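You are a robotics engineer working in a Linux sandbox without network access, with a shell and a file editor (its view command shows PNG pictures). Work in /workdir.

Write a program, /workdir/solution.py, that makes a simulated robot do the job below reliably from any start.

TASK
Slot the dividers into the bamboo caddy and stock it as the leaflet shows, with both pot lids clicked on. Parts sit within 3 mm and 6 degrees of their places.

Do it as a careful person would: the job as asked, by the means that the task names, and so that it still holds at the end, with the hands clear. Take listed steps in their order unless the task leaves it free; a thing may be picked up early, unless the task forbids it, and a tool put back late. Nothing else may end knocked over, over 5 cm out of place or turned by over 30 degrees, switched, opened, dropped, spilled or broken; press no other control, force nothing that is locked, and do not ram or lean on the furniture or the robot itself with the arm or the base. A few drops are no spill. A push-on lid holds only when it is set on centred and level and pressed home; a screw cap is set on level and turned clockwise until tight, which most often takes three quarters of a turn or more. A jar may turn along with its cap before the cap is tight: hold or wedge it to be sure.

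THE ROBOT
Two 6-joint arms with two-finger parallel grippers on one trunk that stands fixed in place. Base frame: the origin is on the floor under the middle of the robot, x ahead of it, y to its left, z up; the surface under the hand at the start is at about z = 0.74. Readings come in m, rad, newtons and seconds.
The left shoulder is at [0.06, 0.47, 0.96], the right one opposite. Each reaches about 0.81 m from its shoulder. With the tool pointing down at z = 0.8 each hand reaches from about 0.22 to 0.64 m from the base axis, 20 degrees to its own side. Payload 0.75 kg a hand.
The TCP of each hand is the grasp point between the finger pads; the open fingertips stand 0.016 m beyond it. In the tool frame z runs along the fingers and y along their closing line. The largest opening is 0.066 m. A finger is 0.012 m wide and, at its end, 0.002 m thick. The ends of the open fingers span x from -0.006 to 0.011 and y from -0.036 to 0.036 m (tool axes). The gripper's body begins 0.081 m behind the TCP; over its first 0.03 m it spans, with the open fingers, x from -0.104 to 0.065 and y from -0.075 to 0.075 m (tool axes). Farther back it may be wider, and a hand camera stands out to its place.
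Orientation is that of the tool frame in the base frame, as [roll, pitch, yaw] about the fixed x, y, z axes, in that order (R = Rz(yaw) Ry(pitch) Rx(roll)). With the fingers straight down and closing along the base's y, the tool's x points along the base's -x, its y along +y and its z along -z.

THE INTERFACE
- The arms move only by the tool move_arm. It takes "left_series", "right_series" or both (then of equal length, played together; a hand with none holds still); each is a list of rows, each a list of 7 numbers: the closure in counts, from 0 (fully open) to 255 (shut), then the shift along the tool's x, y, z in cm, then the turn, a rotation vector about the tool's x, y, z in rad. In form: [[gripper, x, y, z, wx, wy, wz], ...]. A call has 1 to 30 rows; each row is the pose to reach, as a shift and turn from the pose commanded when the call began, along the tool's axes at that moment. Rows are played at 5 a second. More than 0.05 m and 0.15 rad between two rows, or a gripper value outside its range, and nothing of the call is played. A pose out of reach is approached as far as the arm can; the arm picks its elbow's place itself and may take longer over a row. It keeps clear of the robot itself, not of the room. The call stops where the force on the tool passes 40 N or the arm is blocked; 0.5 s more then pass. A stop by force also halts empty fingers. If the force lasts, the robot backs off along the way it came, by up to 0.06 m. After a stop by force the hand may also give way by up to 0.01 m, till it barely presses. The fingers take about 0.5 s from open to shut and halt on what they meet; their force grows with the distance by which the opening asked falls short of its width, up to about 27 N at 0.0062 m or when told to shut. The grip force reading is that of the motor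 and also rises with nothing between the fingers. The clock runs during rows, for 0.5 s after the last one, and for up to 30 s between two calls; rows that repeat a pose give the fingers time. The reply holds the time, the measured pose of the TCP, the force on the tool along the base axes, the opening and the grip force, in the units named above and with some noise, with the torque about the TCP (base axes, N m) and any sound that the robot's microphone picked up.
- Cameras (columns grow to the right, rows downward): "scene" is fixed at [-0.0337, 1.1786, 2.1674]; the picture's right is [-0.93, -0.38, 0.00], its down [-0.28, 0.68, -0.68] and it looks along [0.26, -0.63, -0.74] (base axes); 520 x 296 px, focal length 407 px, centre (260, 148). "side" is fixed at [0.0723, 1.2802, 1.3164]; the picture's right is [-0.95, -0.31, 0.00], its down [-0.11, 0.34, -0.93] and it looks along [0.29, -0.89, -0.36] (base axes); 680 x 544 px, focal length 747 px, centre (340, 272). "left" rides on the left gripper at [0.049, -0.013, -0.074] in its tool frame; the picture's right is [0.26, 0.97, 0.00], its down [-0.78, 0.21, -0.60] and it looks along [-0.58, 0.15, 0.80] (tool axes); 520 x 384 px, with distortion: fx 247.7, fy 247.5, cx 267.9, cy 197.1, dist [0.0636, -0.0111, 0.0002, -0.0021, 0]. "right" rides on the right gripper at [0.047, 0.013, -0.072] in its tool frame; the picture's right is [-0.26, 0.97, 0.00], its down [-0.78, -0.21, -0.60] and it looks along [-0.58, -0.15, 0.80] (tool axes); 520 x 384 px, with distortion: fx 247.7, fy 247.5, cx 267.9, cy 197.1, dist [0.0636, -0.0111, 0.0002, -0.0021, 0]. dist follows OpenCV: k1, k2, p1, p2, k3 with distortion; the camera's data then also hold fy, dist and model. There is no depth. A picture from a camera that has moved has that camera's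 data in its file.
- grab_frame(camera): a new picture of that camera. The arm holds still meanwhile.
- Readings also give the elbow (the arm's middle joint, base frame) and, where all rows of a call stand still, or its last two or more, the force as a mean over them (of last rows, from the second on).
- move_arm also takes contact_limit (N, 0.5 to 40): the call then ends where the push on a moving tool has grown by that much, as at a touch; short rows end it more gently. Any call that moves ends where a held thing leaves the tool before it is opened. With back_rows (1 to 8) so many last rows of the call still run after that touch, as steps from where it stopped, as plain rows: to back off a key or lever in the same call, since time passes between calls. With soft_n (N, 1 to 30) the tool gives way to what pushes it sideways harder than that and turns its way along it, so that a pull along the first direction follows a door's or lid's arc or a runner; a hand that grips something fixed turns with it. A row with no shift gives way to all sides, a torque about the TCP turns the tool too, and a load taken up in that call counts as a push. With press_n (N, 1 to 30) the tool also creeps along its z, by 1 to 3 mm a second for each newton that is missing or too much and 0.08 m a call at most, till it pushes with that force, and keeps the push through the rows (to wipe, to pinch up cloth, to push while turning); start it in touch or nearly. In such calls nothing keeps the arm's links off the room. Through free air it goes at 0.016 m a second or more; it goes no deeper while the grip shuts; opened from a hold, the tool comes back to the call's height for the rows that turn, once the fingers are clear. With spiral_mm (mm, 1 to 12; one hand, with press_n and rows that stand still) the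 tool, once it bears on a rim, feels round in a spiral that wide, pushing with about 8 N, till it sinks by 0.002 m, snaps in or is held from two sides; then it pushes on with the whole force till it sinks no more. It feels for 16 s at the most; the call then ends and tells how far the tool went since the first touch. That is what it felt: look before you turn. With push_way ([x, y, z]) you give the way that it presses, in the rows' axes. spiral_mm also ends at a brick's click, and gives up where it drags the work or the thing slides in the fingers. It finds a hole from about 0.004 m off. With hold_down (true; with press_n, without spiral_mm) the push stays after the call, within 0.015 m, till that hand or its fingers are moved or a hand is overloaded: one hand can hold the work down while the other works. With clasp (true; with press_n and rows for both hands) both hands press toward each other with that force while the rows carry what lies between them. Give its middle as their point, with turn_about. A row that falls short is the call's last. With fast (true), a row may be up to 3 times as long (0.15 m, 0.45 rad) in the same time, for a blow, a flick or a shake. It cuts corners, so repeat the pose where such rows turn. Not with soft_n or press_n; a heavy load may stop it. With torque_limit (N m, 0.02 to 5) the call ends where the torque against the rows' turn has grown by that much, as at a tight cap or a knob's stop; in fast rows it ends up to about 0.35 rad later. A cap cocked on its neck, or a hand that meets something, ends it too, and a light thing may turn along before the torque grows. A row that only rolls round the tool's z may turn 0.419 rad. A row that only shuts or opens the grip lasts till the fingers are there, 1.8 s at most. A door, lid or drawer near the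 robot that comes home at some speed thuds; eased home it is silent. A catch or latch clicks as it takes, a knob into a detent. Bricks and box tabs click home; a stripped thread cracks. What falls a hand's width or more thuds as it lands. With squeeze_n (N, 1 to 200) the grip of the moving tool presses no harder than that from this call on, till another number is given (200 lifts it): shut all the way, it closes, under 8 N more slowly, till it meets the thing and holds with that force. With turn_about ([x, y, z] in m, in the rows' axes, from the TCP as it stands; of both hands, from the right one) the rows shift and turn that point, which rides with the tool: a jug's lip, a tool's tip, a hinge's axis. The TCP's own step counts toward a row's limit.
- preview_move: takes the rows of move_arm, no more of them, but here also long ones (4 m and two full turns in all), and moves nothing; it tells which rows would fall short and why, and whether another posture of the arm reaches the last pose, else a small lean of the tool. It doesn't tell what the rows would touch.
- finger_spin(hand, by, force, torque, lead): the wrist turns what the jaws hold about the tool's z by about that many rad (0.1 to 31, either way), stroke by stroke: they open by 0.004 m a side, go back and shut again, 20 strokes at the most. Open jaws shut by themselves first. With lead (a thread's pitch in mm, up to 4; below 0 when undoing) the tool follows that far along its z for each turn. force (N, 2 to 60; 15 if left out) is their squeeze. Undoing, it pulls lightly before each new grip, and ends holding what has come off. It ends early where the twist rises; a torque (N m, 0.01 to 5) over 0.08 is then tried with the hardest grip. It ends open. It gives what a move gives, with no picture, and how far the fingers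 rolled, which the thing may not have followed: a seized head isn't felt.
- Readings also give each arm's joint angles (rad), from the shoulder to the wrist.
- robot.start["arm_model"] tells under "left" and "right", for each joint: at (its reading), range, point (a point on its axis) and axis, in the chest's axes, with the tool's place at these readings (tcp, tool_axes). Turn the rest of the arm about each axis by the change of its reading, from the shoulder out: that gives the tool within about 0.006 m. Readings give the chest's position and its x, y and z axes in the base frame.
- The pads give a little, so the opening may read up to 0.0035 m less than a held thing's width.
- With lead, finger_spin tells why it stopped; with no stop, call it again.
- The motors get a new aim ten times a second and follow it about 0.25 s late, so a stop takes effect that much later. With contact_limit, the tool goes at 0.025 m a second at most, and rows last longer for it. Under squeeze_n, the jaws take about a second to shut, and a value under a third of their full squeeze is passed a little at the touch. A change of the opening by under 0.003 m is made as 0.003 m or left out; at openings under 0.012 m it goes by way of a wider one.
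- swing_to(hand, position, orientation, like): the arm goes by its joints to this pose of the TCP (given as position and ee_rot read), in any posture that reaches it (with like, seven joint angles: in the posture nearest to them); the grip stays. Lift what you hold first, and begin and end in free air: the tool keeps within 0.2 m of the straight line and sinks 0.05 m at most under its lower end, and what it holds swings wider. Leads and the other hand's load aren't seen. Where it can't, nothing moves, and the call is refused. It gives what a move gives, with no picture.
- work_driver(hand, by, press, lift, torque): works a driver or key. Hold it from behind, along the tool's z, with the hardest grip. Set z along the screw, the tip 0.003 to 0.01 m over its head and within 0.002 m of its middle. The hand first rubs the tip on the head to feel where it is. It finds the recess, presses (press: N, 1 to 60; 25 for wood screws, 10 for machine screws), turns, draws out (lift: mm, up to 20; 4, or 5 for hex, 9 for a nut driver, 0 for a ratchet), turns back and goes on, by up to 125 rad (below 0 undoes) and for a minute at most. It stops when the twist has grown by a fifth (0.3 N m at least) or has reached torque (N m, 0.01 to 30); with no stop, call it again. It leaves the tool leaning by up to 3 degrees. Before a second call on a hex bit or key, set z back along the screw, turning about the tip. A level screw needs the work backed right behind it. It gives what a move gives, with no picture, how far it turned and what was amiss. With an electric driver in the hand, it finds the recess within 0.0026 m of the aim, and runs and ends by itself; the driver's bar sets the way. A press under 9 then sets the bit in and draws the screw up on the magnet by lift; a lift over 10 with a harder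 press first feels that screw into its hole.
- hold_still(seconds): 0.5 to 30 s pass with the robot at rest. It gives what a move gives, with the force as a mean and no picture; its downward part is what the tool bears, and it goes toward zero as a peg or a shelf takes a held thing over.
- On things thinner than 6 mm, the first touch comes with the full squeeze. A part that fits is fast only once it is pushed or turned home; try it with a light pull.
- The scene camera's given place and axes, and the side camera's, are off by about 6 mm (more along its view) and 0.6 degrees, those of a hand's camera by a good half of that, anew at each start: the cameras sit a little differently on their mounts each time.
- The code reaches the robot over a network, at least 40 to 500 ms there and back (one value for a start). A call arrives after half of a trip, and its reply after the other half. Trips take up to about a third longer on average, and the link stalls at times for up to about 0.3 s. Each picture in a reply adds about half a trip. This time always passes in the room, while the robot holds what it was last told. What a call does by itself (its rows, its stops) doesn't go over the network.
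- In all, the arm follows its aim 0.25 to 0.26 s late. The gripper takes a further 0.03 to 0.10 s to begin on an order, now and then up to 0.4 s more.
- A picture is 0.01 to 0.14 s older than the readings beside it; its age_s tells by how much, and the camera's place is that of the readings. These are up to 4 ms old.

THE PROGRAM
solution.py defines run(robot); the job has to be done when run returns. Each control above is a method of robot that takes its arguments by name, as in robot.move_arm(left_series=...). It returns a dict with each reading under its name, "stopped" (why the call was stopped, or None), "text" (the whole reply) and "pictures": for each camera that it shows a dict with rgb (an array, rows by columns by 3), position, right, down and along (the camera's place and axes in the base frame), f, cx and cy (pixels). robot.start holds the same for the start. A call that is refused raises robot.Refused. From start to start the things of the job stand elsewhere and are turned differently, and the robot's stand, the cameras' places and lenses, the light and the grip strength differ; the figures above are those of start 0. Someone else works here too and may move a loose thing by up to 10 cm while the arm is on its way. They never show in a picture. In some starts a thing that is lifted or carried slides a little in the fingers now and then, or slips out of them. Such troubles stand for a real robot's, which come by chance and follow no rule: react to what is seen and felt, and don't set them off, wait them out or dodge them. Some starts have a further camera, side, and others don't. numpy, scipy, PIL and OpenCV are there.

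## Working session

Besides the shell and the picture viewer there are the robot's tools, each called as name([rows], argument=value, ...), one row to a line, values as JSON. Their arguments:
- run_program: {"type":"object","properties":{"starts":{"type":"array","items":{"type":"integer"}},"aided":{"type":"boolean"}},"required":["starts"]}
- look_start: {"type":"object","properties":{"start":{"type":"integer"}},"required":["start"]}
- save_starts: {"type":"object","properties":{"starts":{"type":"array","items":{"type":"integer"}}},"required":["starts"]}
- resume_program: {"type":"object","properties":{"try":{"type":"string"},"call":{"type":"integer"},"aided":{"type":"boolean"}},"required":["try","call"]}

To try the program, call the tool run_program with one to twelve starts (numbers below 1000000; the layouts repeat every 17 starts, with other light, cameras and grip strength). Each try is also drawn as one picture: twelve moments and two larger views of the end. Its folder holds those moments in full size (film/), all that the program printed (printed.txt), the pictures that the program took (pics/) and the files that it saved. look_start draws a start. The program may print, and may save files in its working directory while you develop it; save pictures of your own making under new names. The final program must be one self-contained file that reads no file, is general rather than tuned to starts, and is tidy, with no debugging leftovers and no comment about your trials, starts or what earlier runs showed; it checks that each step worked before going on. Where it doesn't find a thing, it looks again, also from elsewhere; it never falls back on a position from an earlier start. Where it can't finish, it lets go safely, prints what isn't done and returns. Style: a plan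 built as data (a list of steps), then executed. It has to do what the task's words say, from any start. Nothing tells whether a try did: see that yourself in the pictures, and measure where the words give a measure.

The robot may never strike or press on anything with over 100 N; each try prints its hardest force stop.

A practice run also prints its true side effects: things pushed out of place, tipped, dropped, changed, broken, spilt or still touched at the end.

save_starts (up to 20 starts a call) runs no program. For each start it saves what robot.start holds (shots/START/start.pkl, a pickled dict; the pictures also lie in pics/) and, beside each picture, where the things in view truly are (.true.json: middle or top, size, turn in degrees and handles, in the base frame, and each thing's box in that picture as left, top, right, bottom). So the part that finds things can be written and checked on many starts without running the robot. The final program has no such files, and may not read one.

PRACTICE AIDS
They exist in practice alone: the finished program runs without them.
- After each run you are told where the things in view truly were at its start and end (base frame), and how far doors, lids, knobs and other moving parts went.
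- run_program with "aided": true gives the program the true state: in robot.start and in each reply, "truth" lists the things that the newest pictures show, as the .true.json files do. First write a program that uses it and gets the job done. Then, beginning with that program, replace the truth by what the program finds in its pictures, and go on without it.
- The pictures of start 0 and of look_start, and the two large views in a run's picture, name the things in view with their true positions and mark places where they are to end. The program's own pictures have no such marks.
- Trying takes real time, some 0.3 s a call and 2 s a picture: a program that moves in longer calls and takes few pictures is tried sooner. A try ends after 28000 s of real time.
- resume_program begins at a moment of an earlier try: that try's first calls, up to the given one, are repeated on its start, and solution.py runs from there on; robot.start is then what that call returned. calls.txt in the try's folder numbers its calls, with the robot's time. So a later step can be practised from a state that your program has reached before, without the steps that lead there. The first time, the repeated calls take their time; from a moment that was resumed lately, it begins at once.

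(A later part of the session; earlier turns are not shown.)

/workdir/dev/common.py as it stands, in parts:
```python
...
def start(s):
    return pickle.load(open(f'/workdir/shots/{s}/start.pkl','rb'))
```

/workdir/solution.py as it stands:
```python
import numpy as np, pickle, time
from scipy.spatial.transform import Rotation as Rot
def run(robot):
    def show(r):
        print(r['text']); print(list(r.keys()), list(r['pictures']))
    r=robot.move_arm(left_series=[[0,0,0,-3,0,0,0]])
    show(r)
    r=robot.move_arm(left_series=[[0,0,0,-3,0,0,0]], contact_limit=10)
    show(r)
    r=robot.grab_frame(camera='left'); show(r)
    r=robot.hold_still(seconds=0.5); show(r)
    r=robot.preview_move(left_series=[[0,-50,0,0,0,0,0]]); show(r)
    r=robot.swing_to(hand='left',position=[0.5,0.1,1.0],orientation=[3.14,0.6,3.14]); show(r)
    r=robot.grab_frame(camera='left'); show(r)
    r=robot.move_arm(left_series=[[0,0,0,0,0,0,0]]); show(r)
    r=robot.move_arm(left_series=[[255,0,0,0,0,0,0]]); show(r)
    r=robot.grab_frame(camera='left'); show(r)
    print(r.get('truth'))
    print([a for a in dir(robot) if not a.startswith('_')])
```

```bash
cd /workdir; cat > dev/exbase.py <<'E'
import numpy as np, pickle, time, cv2
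from scipy.spatial.transform import Rotation as Rot
np.set_printoptions(precision=4,suppress=True,linewidth=160)
def rv(v): return Rot.from_rotvec(v).as_matrix()
def T_(R,p):
    T=np.eye(4);T[:3,:3]=R;T[:3,3]=p;return T
inv=np.linalg.inv
def pose_of(r,h): return T_(Rot.from_euler('xyz',r[h+'_ee_rot']).as_matrix(),r[h+'_position'])
def cam_of(p): return T_(Rot.from_matrix(np.array([p['right'],p['down'],p['along']]).T).as_matrix(),p['position'])
def fk(q,h):
    sg=1 if h=='left' else -1
    T=T_(rv([0,0,-sg*q[0]]),[.06,.47*sg,.96])@T_(rv([0,q[1],0]),[0,0,0])@T_(rv([0,q[2]-np.pi/2,0]),[.05955,0,.3])
    T=T@T_(rv([-sg*q[3],0,0]),[.3,0,0])@T_(rv([0,q[4],0]),[0,0,0])@T_(rv([-sg*q[5],0,0]),[.1997,0,0])
    return T@T_(np.array([[0,0,1],[0,1,0],[-1,0,0.]]),[0,0,0])
LO=np.array([-3.054,-1.815,.22,-3.054,-1.83,-3.054]);HI=np.array([3.054,1.2217,3.1,3.054,2.199,3.054])
def ik(T,h):
    sg=1 if h=='left' else -1
    w=T[:3,3]-.1997*T[:3,2]-[.06,.47*sg,.96]
    az=np.arctan2(w[1],w[0]); r=np.hypot(w[0],w[1]); d=np.hypot(r,w[2])
    L1=np.hypot(.05955,.3);L2=.3;b=np.arctan2(.05955,.3)
    c=(d*d-L1*L1-L2*L2)/(2*L1*L2)
    if abs(c)>1: return None
    e=np.arccos(c); q1=np.arctan2(r,w[2])-np.arctan2(L2*np.sin(e),L1+L2*np.cos(e))-b; q2=e+b
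    R=(rv([0,0,az])@rv([0,q1+q2-np.pi/2,0])).T@T[:3,:3]@np.array([[0,0,1],[0,1,0],[-1,0,0.]]).T
    a,q4,c=Rot.from_matrix(R).as_euler('XYX')
    q=np.array([-sg*az,q1,q2,-sg*a,q4,-sg*c])
    return q if np.all(q>LO)&np.all(q<HI) else None
def tool(p,az,tilt,spin=0):
    return T_(rv([0,0,az])@rv([0,-tilt,0])@np.diag([-1.,1,-1])@rv([0,0,spin]),p)
class R_:
    def __init__(s,robot):
        s.r=robot;s.log=[];s.last=robot.start;s.cmd={h:pose_of(robot.start,h) for h in('left','right')};s.g={'left':0,'right':0}
        s.log.append(('start',{},robot.start,dict(s.cmd)))
        s.X={h:inv(pose_of(robot.start,h))@cam_of(robot.start['pictures'][h]) for h in s.cmd if h in robot.start.get('pictures',{})}
    def call(s,n,**k):
        r=getattr(s.r,n)(**k)
        if 'time' in r: s.last=r
        s.log.append((n,k,r,dict(s.cmd)));return r
    def swing(s,h,T):
        q=ik(T,h)
        if q is None: print('unreachable',h,T[:3,3]);return None
        old=s.cmd[h];s.cmd[h]=T
        try: return s.call('swing_to',hand=h,position=T[:3,3].tolist(),orientation=Rot.from_matrix(T[:3,:3]).as_euler('xyz').tolist(),like=[q[0],q[1],0,q[2],q[3],q[4],q[5]])
        except s.r.Refused as e: print('refused',e);s.cmd[h]=old
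    def move(s,h,T,g=None,step=.03,hold=0,**k):
        if g is not None: s.g[h]=g
        D=inv(s.cmd[h])@T;w=Rot.from_matrix(D[:3,:3]).as_rotvec();n=int(max(1,np.ceil(np.linalg.norm(D[:3,3])/step),np.ceil(np.linalg.norm(w)/.12)))
        rows=[[s.g[h],*(D[:3,3]*100*i/n),*(w*i/n)] for i in range(1,n+1)];rows+=[rows[-1]]*hold
        s.cmd[h]=T
        return s.call('move_arm',**{h+'_series':[[float(x) for x in r] for r in rows]},**k)
    def pic(s,c): return s.call('grab_frame',camera=c)['pictures'][c]
    def look(s,h,target,dist,az,tilt,spin=0,px=(0,-.25)):
        T=tool([0,0,0],az,tilt,spin);C=T@s.X[h];d=C[:3,:3]@np.array([px[0],px[1],1]);d/=np.linalg.norm(d)
        T[:3,3]=np.array(target)-dist*d-C[:3,3]
        if T[2,3]<.81: print('low',T[:3,3]);return
        if s.swing(h,T) is None: return
        s.call('hold_still',seconds=.5);return s.pic(h)
    def save(s): pickle.dump(s.log,open('log.pkl','wb'))
E
cat dev/exbase.py - > solution.py <<'E'
def run(robot):
    R=R_(robot);d=np.radians
    try:
        R.swing('right',tool([.25,-.35,1.05],0,0))
        R.swing('left',tool([.5,.12,1.0],0,d(20)))
        for y,z in((.12,.84),(.12,.93),(.0,.84),(.0,.93)):
            R.look('left',[.72+(z-.84)*.6,y,z],.2,0,d(20))
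        for az,t,dist in((0,0,.25),(-45,10,.2),(-45,10,.3),(-90,20,.2),(-20,30,.2)):
            R.look('left',[.489,.038,.77],dist,d(az),d(t))
        R.swing('left',tool([.4,.15,.92],d(-45),0))
        for az,t,dist in((0,0,.17),(-90,0,.17),(0,-25,.2)):
            R.look('left',[.291,.063,.77],dist,d(az),d(t))
        for az,t,dist in((-31,0,.17),(-121,0,.17),(-31,20,.17)):
            R.look('left',[.314,.251,.77],dist,d(az),d(t))
        R.look('left',[.369,.365,.76],.16,0,d(30))
        R.look('left',[.308,.453,.78],.16,0,0)
        R.swing('left',tool([.4,.3,.92],d(0),0))
        R.look('left',[.542,.272,.78],.16,0,0)
        R.swing('left',tool([.35,.15,1.0],d(0),0))
        R.look('right',[.35,.15,1.07],.3,d(90),d(50))
        R.swing('left',tool([.35,.15,1.0],d(-90),0))
        R.pic('right')
        R.swing('left',tool([.35,.15,1.0],d(90),0))
        R.pic('right')
    finally: R.save()
E
python3 -c "
exec(open('dev/exbase.py').read())
for h in('left','right'):
    q=np.array([.3,.9,.7,.5,1.,-1.]);print(ik(fk(q,h),h))
print(tool([0,0,0],0,.5))
"
```

```text
[ 0.3  0.9  0.7  0.5  1.  -1. ]
[ 0.3  0.9  0.7  0.5  1.  -1. ]
[[-0.8776  0.      0.4794  0.    ]
 [ 0.      1.      0.      0.    ]
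 [-0.4794  0.     -0.8776  0.    ]
 [ 0.      0.      0.      1.    ]]
```

run_program(starts=[0])

```text
start 0: the program ran to its end; ended at 61 s after 51 calls; force stops 0; side effects: none; picture: runs/003_start0/film.png
truly, at the start (base frame, m): bamboo caddy middle [0.489, 0.038, 0.762], turned 99.0 degrees; long divider middle [0.291, 0.063, 0.764], turned -89.0 degrees; short divider middle [0.28, 0.272, 0.764], turned -121.0 degrees; short divider middle [0.314, 0.251, 0.764], turned -121.0 degrees; short divider middle [0.349, 0.231, 0.764], turned -121.0 degrees; mini shampoo middle [0.395, -0.171, 0.785], turned 46.0 degrees; mini conditioner middle [0.519, -0.362, 0.785], turned 123.0 degrees; mini shower gel middle [0.42, -0.313, 0.785], turned -63.0 degrees; mini lotion middle [0.492, -0.219, 0.785], turned 17.0 degrees; swab pot middle [0.308, 0.453, 0.769], turned 145.0 degrees; cotton pad pot middle [0.542, 0.272, 0.769], turned -177.0 degrees; shower cap box middle [0.357, -0.003, 0.77], turned -101.0 degrees; bath cube box middle [0.337, -0.358, 0.77], turned 175.0 degrees; pot lid middle [0.485, 0.474, 0.754], turned -179.0 degrees; pot lid middle [0.369, 0.365, 0.754], turned 98.0 degrees; slotted rest middle [0.291, 0.063, 0.748], turned -89.0 degrees
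truly, at the end (base frame, m): bamboo caddy middle [0.489, 0.038, 0.762], turned 99.0 degrees; long divider middle [0.291, 0.063, 0.764], turned -89.0 degrees; short divider middle [0.28, 0.272, 0.764], turned -121.0 degrees; short divider middle [0.314, 0.251, 0.764], turned -121.0 degrees; short divider middle [0.349, 0.231, 0.764], turned -121.0 degrees; mini shampoo middle [0.395, -0.171, 0.785], turned 46.0 degrees; mini conditioner middle [0.519, -0.362, 0.785], turned 123.0 degrees; mini shower gel middle [0.42, -0.313, 0.785], turned -63.0 degrees; mini lotion middle [0.492, -0.219, 0.785], turned 17.0 degrees; swab pot middle [0.308, 0.453, 0.769], turned 145.0 degrees; cotton pad pot middle [0.542, 0.272, 0.769], turned -177.0 degrees; shower cap box middle [0.357, -0.003, 0.77], turned -101.0 degrees; bath cube box middle [0.337, -0.358, 0.77], turned 175.0 degrees; pot lid middle [0.485, 0.474, 0.754], turned -179.0 degrees; pot lid middle [0.369, 0.365, 0.754], turned 98.0 degrees; slotted rest middle [0.314, 0.251, 0.748], turned -121.0 degrees
unreachable left [0.658 0.113 0.935]
unreachable left [0.712 0.113 1.025]
unreachable left [ 0.658 -0.007  0.935]
unreachable left [ 0.712 -0.007  1.025]
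unreachable left [0.4446 0.026  0.9266]
```

```bash
cd /workdir; ls runs/003_start0 runs/003_start0/pics | grep -v json; cat > dev/mont.py <<'E'
import sys,cv2,numpy as np,glob,os
def mont(ims,out,cols=3,labels=None):
    h=max(i.shape[0] for i in ims);w=max(i.shape[1] for i in ims);L=[]
    for k,i in enumerate(ims):
        t=np.zeros((h,w,3),np.uint8);t[:i.shape[0],:i.shape[1]]=i
        if labels: cv2.putText(t,str(labels[k]),(4,14),0,.45,(0,255,255),1)
        L.append(t)
    while len(L)%cols: L.append(L[0]*0)
    cv2.imwrite(out,np.vstack([np.hstack(L[i:i+cols]) for i in range(0,len(L),cols)]))
if __name__=='__main__':
    fs=sys.argv[3:]
    mont([cv2.imread(f) for f in fs],sys.argv[1],int(sys.argv[2]),[os.path.basename(f) for f in fs])
E
python3 dev/mont.py pics/a.png 4 $(ls runs/003_start0/pics/*.png | grep -v /000_)
```

```text
runs/003_start0:
calls.txt
film
film.png
log.pkl
pics
printed.txt
solution.py

runs/003_start0/pics:
000_left.png
000_right.png
000_scene.png
000_side.png
006_left.png
009_left.png
013_left.png
016_left.png
021_left.png
025_left.png
028_left.png
032_left.png
035_left.png
039_left.png
042_left.png
046_left.png
051_left.png
056_right.png
058_right.png
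061_right.png
```

View /workdir/pics/a.png

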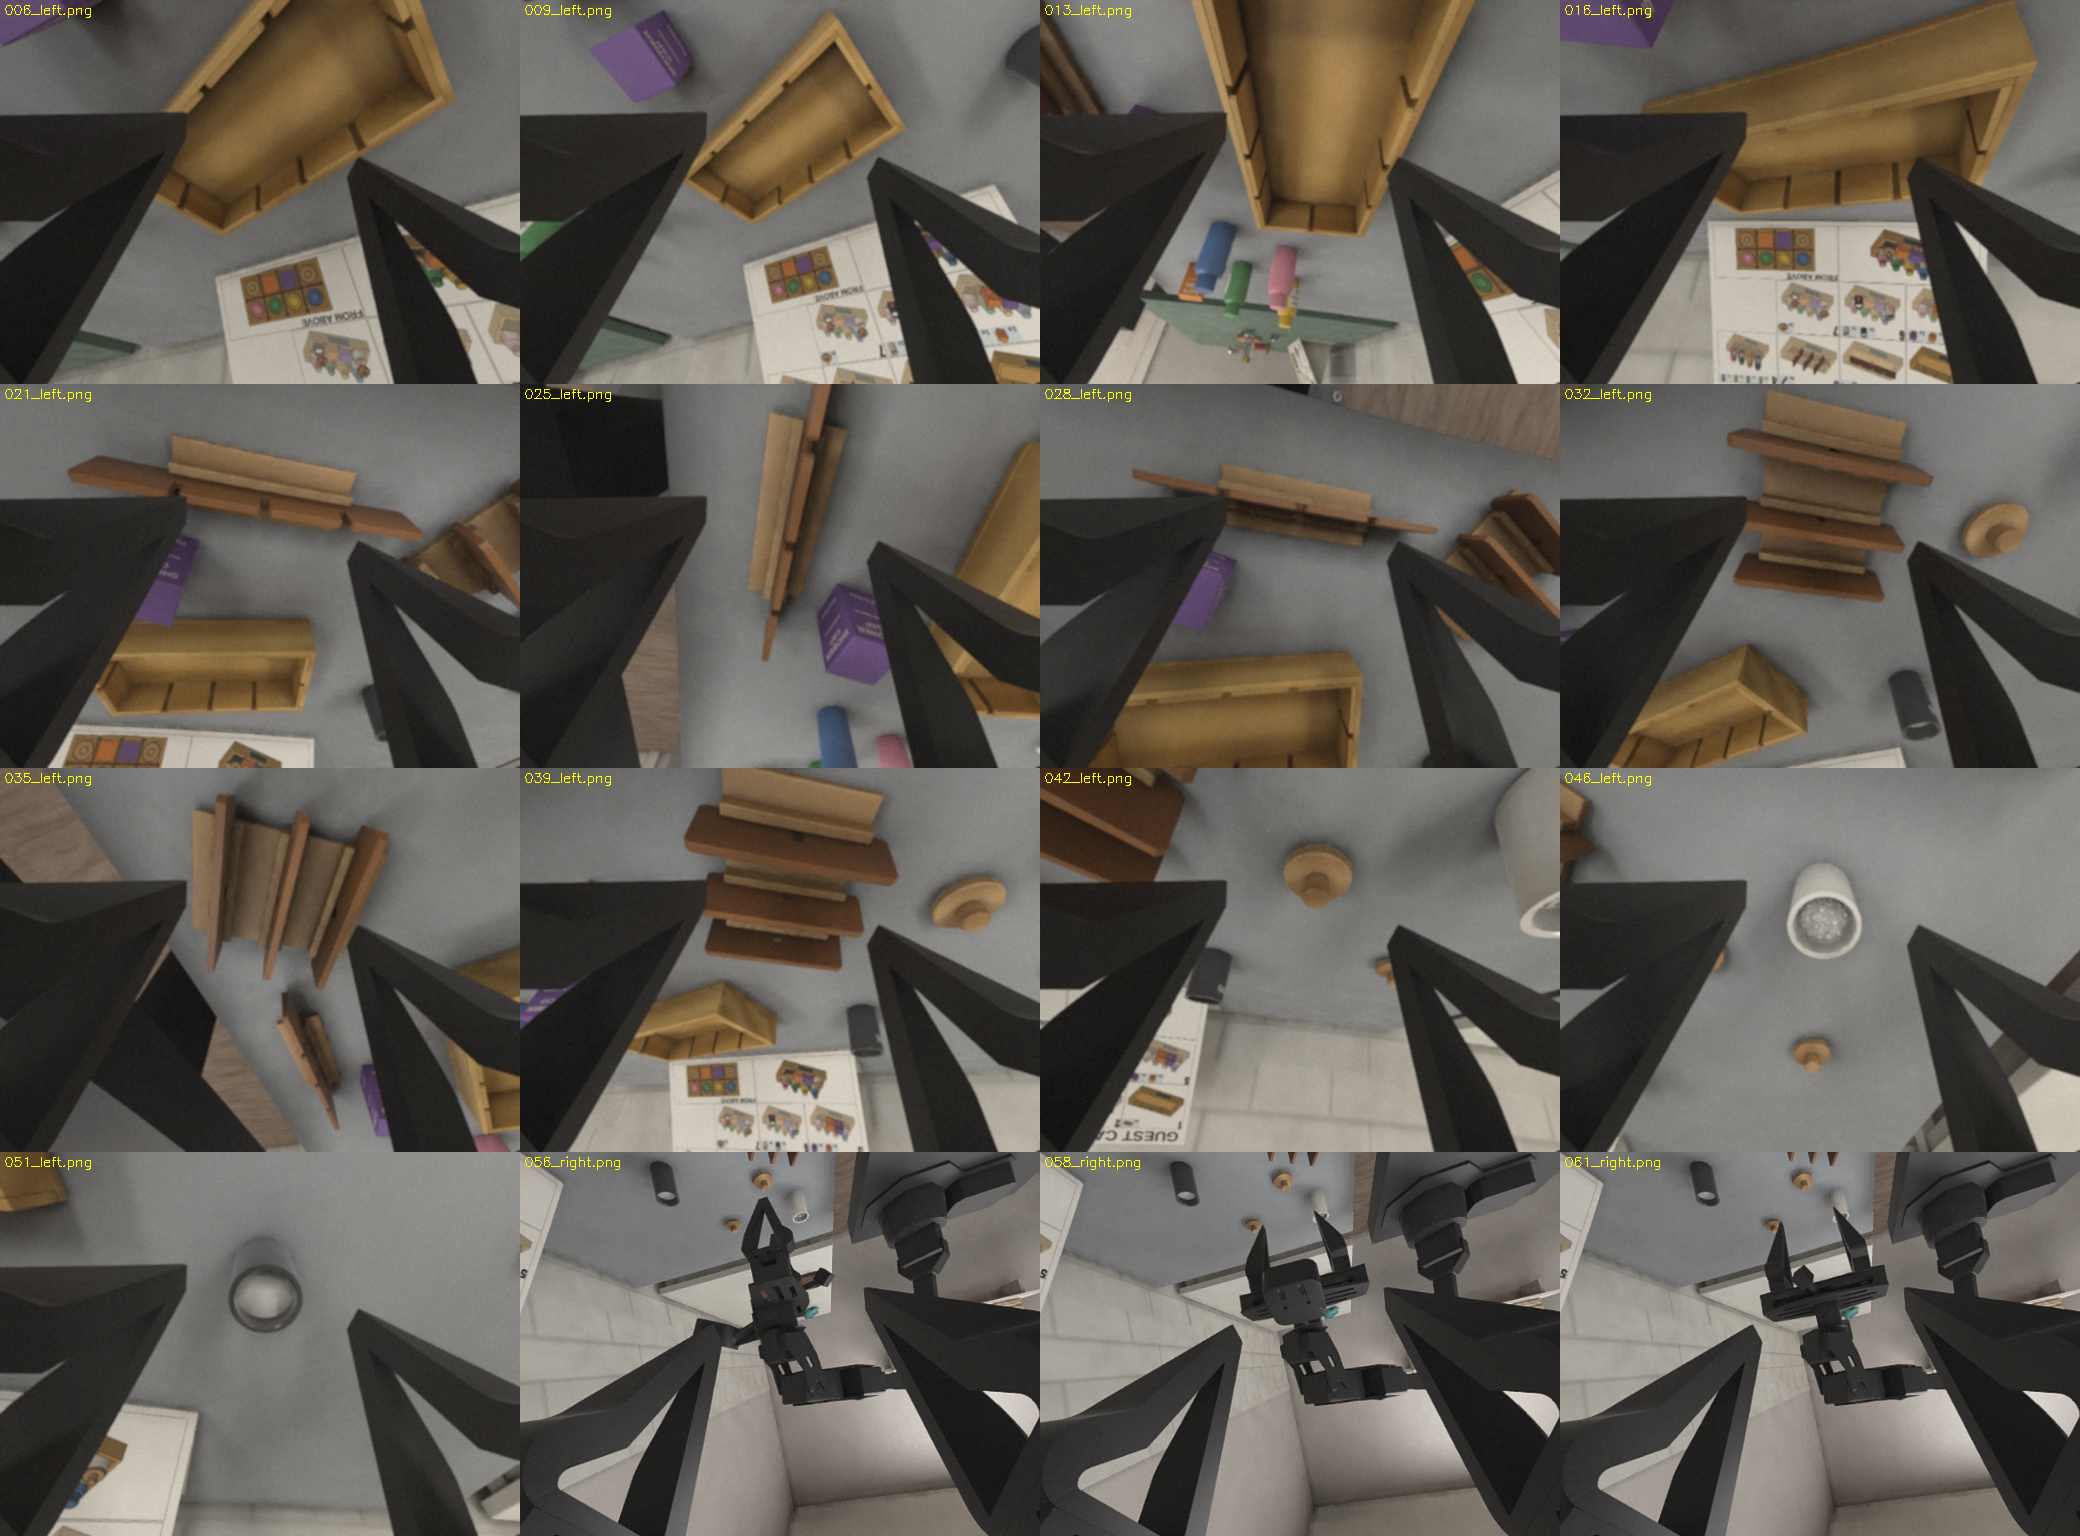

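```bash
cd /workdir; cat > dev/zoom.py <<'E'
import cv2,numpy as np
from mont import mont
def z(f,x0,y0,x1,y1,k,gamma=1.0,flip=False):
    im=cv2.imread(f)[y0:y1,x0:x1]
    im=(255*(im/255.)**gamma).astype(np.uint8)
    if flip: im=im[::-1,::-1]
    return cv2.resize(im,None,fx=k,fy=k,interpolation=cv2.INTER_CUBIC)
E
cd dev; python3 -c "
from zoom import *
p='../runs/003_start0/pics/'
mont([z(p+'056_right.png',170,30,340,200,4,.6,1),z(p+'013_left.png',150,70,380,250,3,.7),z(p+'016_left.png',270,40,490,220,3,.7),z(p+'021_left.png',60,30,290,170,3,.7),z(p+'039_left.png',150,0,380,210,3,.7),z('../shots/5/pics/000_side.png',280,380,470,530,3.6,.7)],'../pics/a.png',3)
"
```

```text
(no output)
```

View /workdir/pics/a.png

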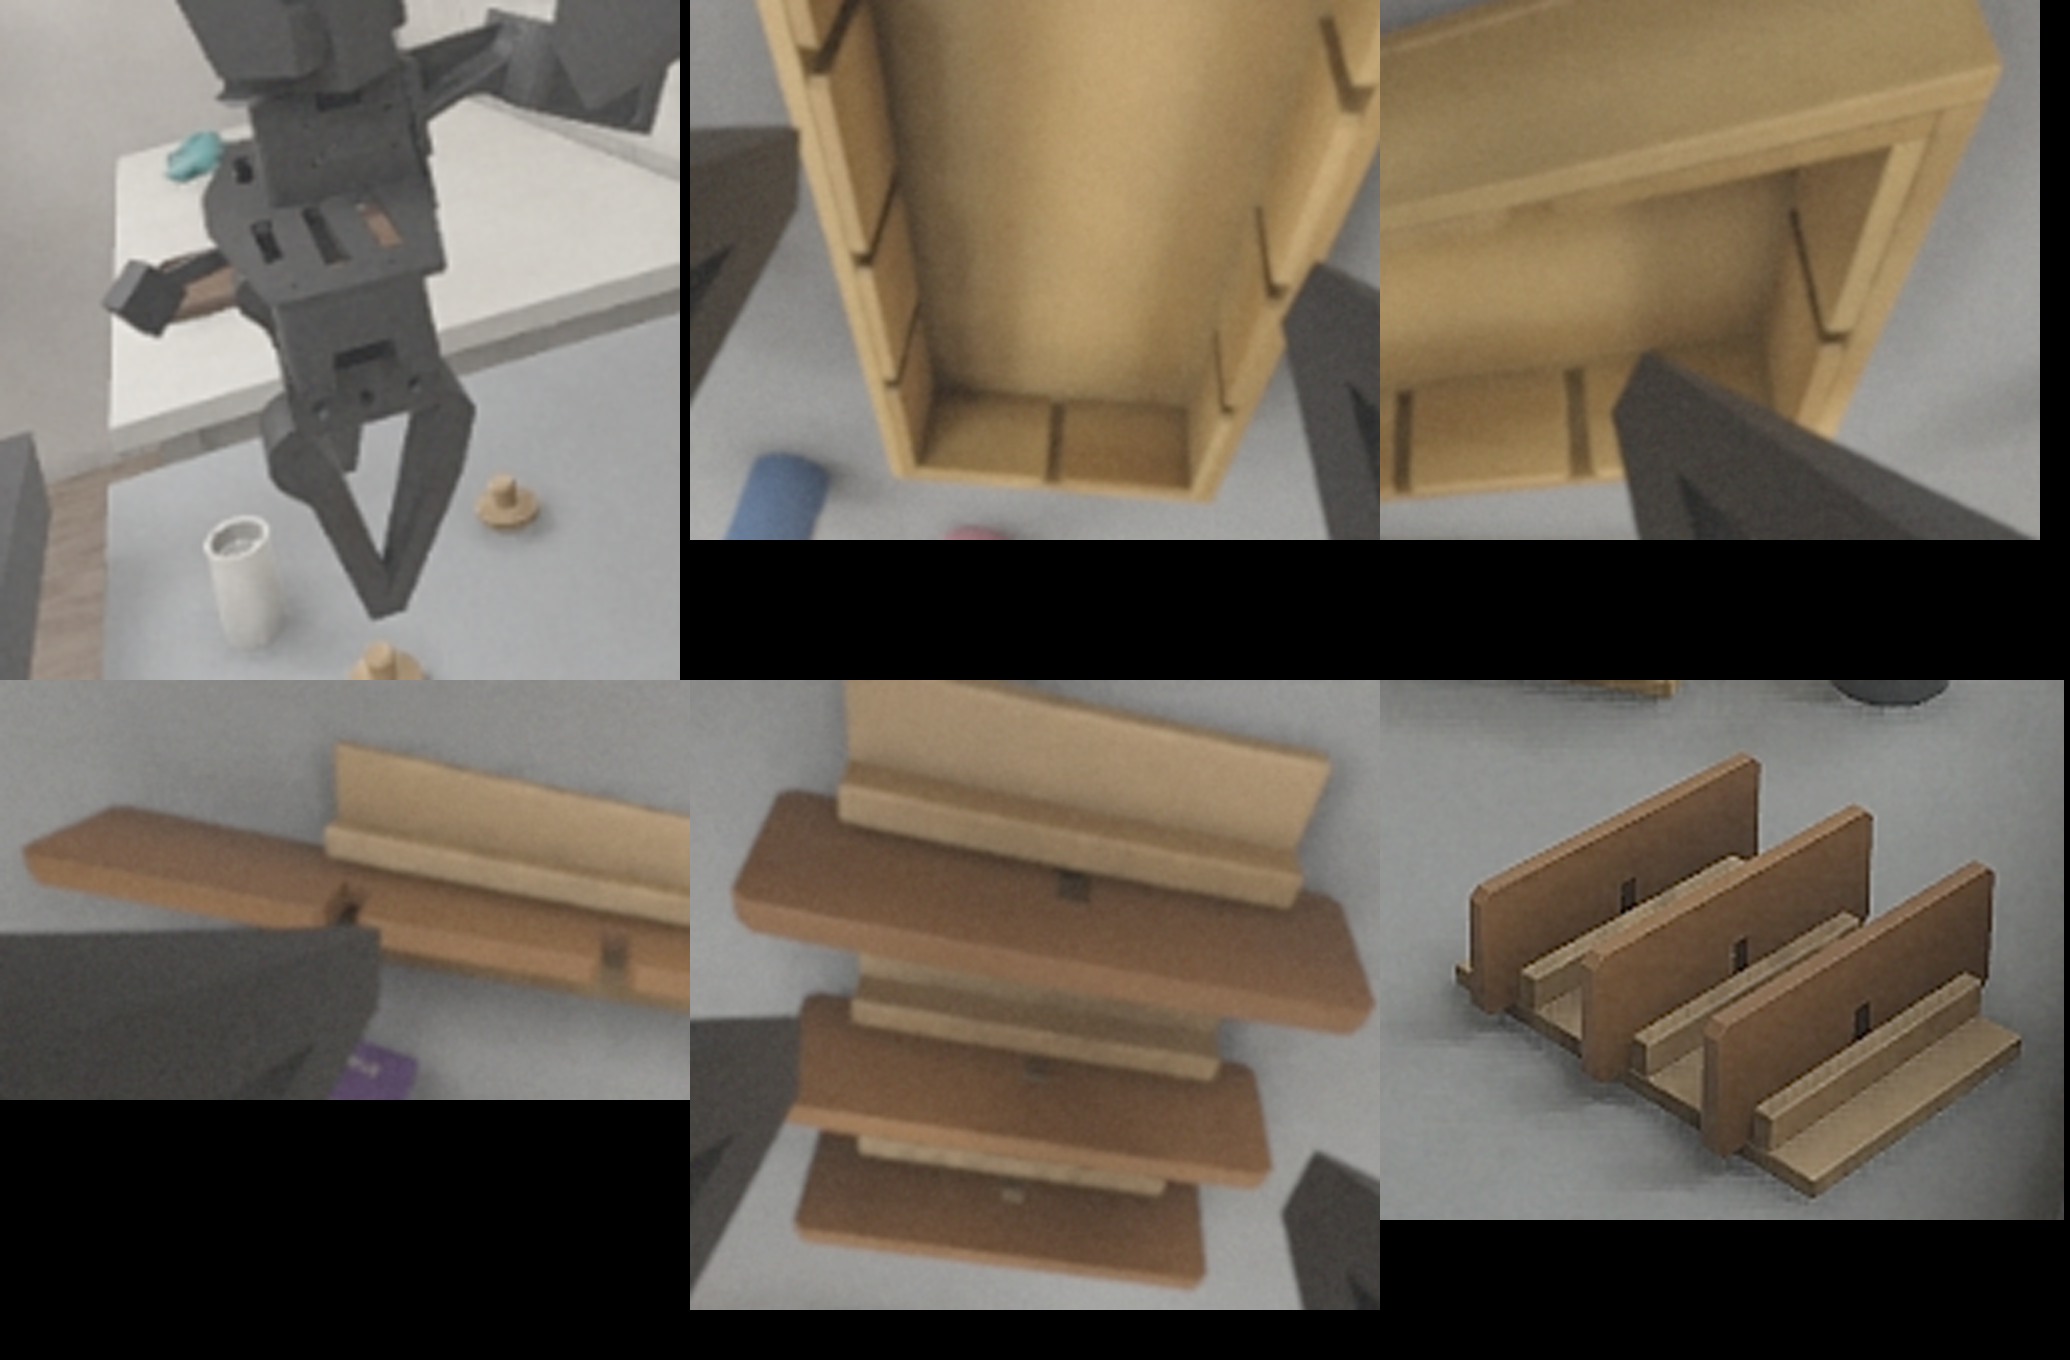

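```bash
cd /workdir; python3 -c "
import sys; sys.path.insert(0,'dev')
from mont import *
fs=[f'shots/{s}/pics/000_{h}.png' for s in range(1,16) for h in('left','right')]
mont([cv2.resize(cv2.imread(f),None,fx=.62,fy=.62,interpolation=cv2.INTER_AREA) for f in fs],'pics/a.png',6,[f.split('/')[1] for f in fs])
"
```

```text
(no output)
```

View /workdir/pics/a.png

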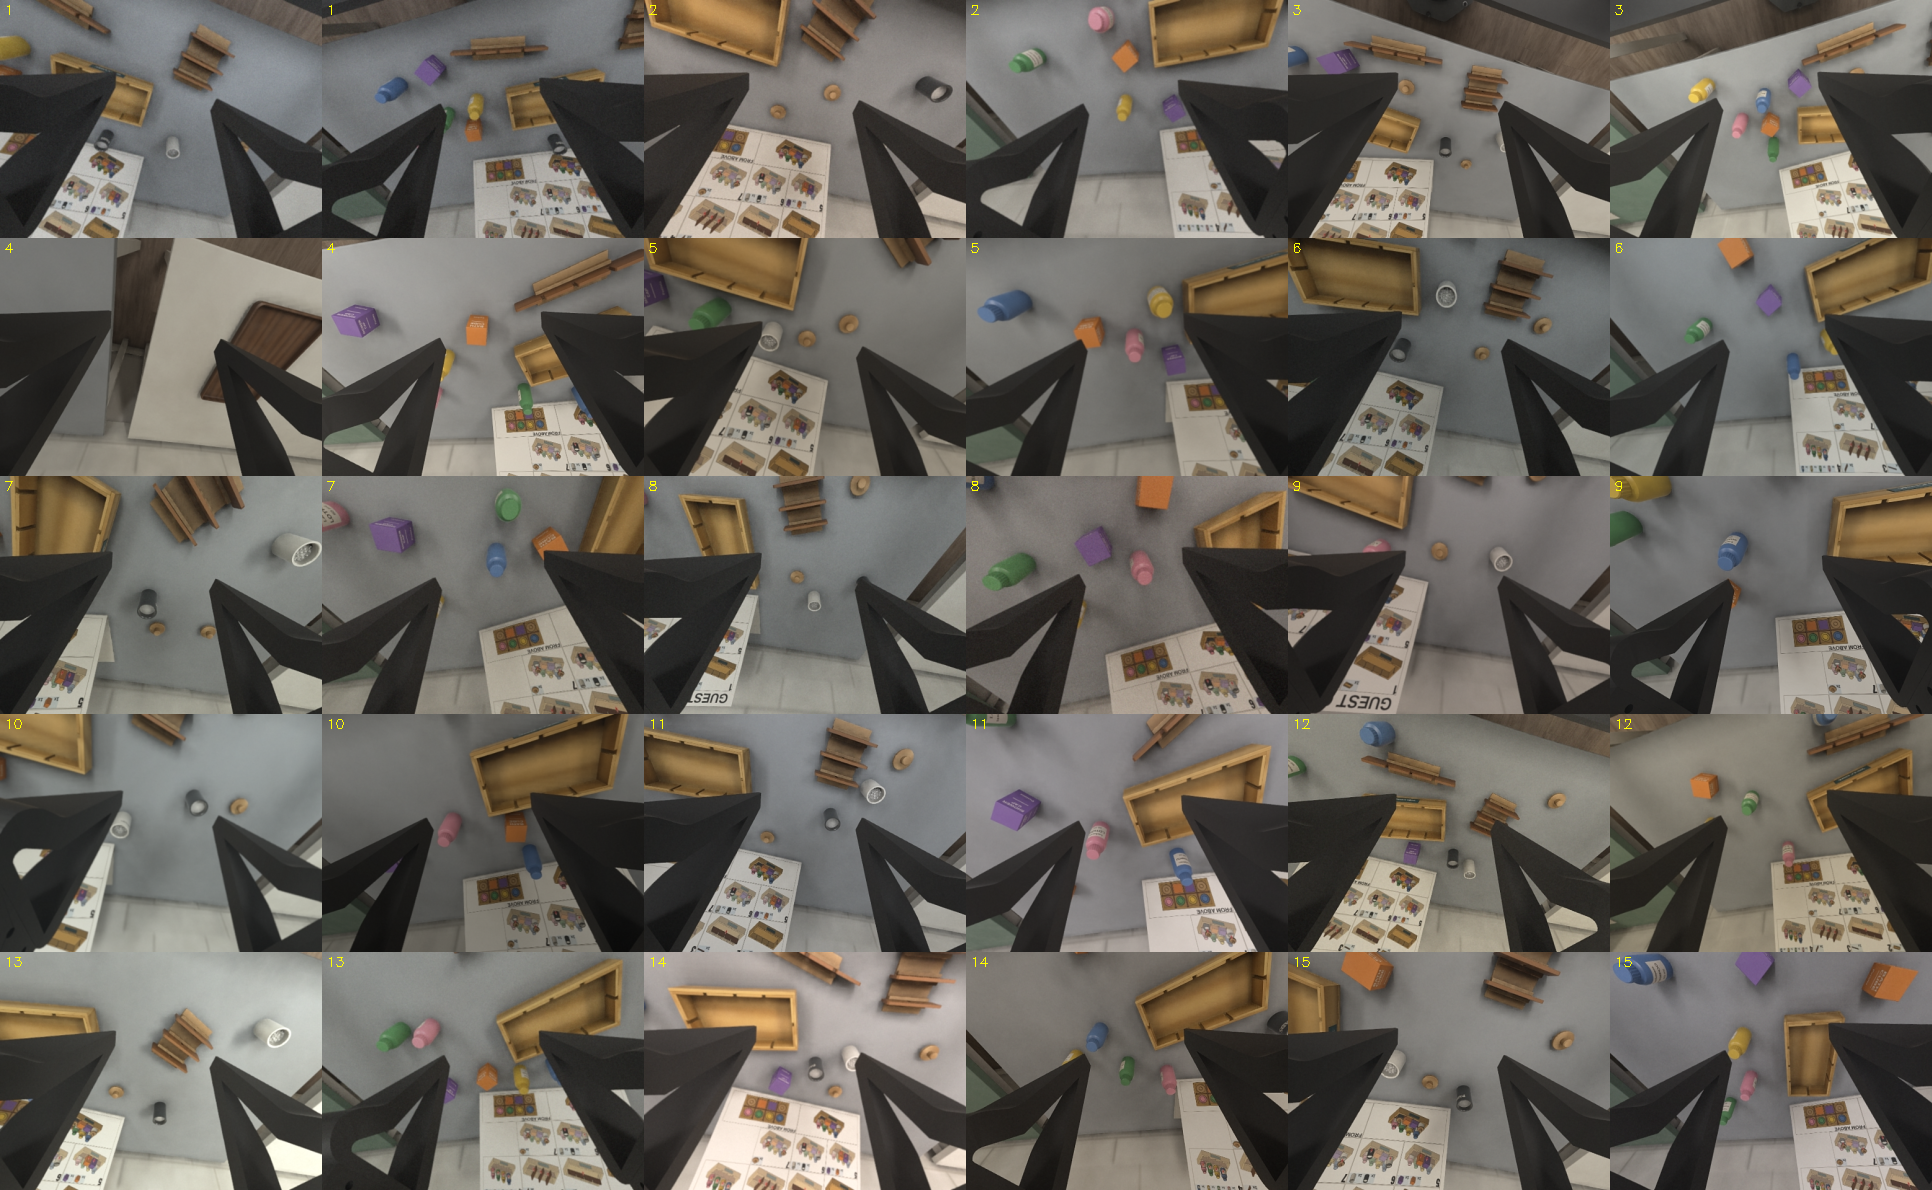

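```bash
cd /workdir; cat dev/exbase.py - > solution.py <<'E'
def run(robot):
    R=R_(robot);d=np.radians
    C=np.array([.327,-.036,.77])
    rng=np.random.default_rng(1)
    try:
        R.swing('left',tool([.25,.4,1.05],0,0))
        for p,t in (([.5,-.1,.93],20),([.52,-.1,1.02],20),([.5,.0,.93],20),([.52,0,1.02],20)):
            R.swing('right',tool(p,d(10),d(t+15)));R.call('hold_still',seconds=.5);R.pic('right')
        for h,o,sg in(('right','left',-1),('left','right',1)):
            R.swing(o,tool([.25,-.45*sg,1.05],0,0))
            R.swing(h,tool([.33,.1*sg,1.0],0,0))
            n=0
            while n<22:
                az=d(rng.uniform(-150,100))*sg;t=d(rng.uniform(-25,30));dist=rng.uniform(.24,.38)
                T=tool([0,0,0],az,t);Cc=T@R.X[h];dd=Cc[:3,:3]@np.array([0,-.4,1]);dd/=np.linalg.norm(dd)
                T[:3,3]=C-dist*dd-Cc[:3,3]
                if T[2,3]<.9 or T[0,3]>.47 or T[0,3]<.18 or ik(T,h) is None: continue
                if R.swing(h,T) is None: continue
                R.call('hold_still',seconds=.5);R.pic(h);n+=1
            R.swing(h,tool([.33,0,.93],0,0))
            for p,az,t in(([.33,0,.82],0,0),([.33,-.036+.05*sg,.82],-90*sg,-10),([.33,-.036,.82],-90*sg,0),([.33,-.036-.04*sg,.81],-90*sg,10),([.29,-.036,.815],0,10)):
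                R.swing(h,tool([p[0],p[1],.9],d(az),d(t)))
                R.move(h,tool(p,d(az),d(t)),hold=2);R.pic(h)
                R.move(h,tool([p[0],p[1],.92],d(az),d(t)))
            R.swing(h,tool([.4,.3*sg,1.0],0,0))
            for g in (0,60,120,180,230,255):
                R.move(h,R.cmd[h],g=g,hold=3);R.pic(h)
            R.move(h,R.cmd[h],g=0)
    finally: R.save()
E
```

```text
(no output)
```

run_program(starts=[2])

```text
start 2: the program ran to its end; ended at 234 s after 218 calls; force stops 0; side effects: none; picture: runs/004_start2/film.png
truly, at the start (base frame, m): bamboo caddy middle [0.327, -0.036, 0.762], turned 90.0 degrees; long divider middle [0.213, -0.028, 0.764], turned -86.0 degrees; short divider middle [0.239, 0.172, 0.764], turned -106.0 degrees; short divider middle [0.278, 0.161, 0.764], turned -106.0 degrees; short divider middle [0.316, 0.15, 0.764], turned -106.0 degrees; mini shampoo middle [0.206, -0.173, 0.785], turned -157.0 degrees; mini conditioner middle [0.479, -0.235, 0.785], turned -17.0 degrees; mini shower gel middle [0.328, -0.426, 0.785], turned -161.0 degrees; mini lotion middle [0.28, -0.237, 0.785], turned -170.0 degrees; swab pot middle [0.506, 0.373, 0.769], turned 62.0 degrees; cotton pad pot middle [0.333, 0.411, 0.769], turned 93.0 degrees; shower cap box middle [0.506, -0.104, 0.77], turned 121.0 degrees; bath cube box middle [0.353, -0.205, 0.77], turned 30.0 degrees; pot lid middle [0.414, 0.21, 0.754], turned -16.0 degrees; pot lid middle [0.509, 0.092, 0.754], turned -112.0 degrees; slotted rest middle [0.278, 0.161, 0.748], turned -106.0 degrees
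truly, at the end (base frame, m): bamboo caddy middle [0.327, -0.036, 0.762], turned 90.0 degrees; long divider middle [0.213, -0.028, 0.764], turned -86.0 degrees; short divider middle [0.239, 0.172, 0.764], turned -106.0 degrees; short divider middle [0.278, 0.161, 0.764], turned -106.0 degrees; short divider middle [0.316, 0.15, 0.764], turned -106.0 degrees; mini shampoo middle [0.206, -0.173, 0.785], turned -157.0 degrees; mini conditioner middle [0.479, -0.235, 0.785], turned -17.0 degrees; mini shower gel middle [0.328, -0.426, 0.785], turned -161.0 degrees; mini lotion middle [0.28, -0.237, 0.785], turned -170.0 degrees; swab pot middle [0.506, 0.373, 0.769], turned 62.0 degrees; cotton pad pot middle [0.333, 0.411, 0.769], turned 93.0 degrees; shower cap box middle [0.506, -0.104, 0.77], turned 121.0 degrees; bath cube box middle [0.353, -0.205, 0.77], turned 30.0 degrees; pot lid middle [0.414, 0.21, 0.754], turned -16.0 degrees; pot lid middle [0.509, 0.092, 0.754], turned -112.0 degrees; slotted rest middle [0.278, 0.161, 0.748], turned -106.0 degrees
unreachable right [0.52 0.   1.02]
```

```bash
cd /workdir/dev; python3 -c "
from zoom import *
import glob
fs=[f for f in sorted(glob.glob('../runs/004_start2/pics/*.png')) if '/000_' not in f]
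print([f[-13:-4] for f in fs])
mont([z(f,100,0,400,384,2.2,.9,1) for f in fs[:3]],'../pics/a.png',3)
r=[f for f in fs if 'right' in f]; l=[f for f in fs if 'left' in f]
mont([z(f,100,0,440,230,2,.8) for f in r[25:30]+l[22:26]],'../pics/b.png',3,[f[-13:] for f in r[25:30]+l[22:26]])
"
```

```text
['004_right', '008_right', '011_right', '013_right', '019_right', '023_right', '026_right', '030_right', '033_right', '037_right', '040_right', '044_right', '047_right', '051_right', '054_right', '058_right', '061_right', '065_right', '069_right', '072_right', '076_right', '079_right', '083_right', '086_right', '090_right', '094_right', '099_right', '104_right', '108_right', '113_right', '118_right', '123_right', '125_right', '127_right', '129_right', '132_right', '134_right', '/141_left', '/144_left', '/148_left', '/151_left', '/154_left', '/158_left', '/161_left', '/164_left', '/168_left', '/171_left', '/174_left', '/178_left', '/181_left', '/184_left', '/188_left', '/191_left', '/194_left', '/197_left', '/201_left', '/204_left', '/207_left', '/210_left', '/215_left', '/219_left', '/224_left', '/228_left', '/232_left', '/237_left', '/239_left', '/241_left', '/243_left', '/245_left', '/247_left']
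```

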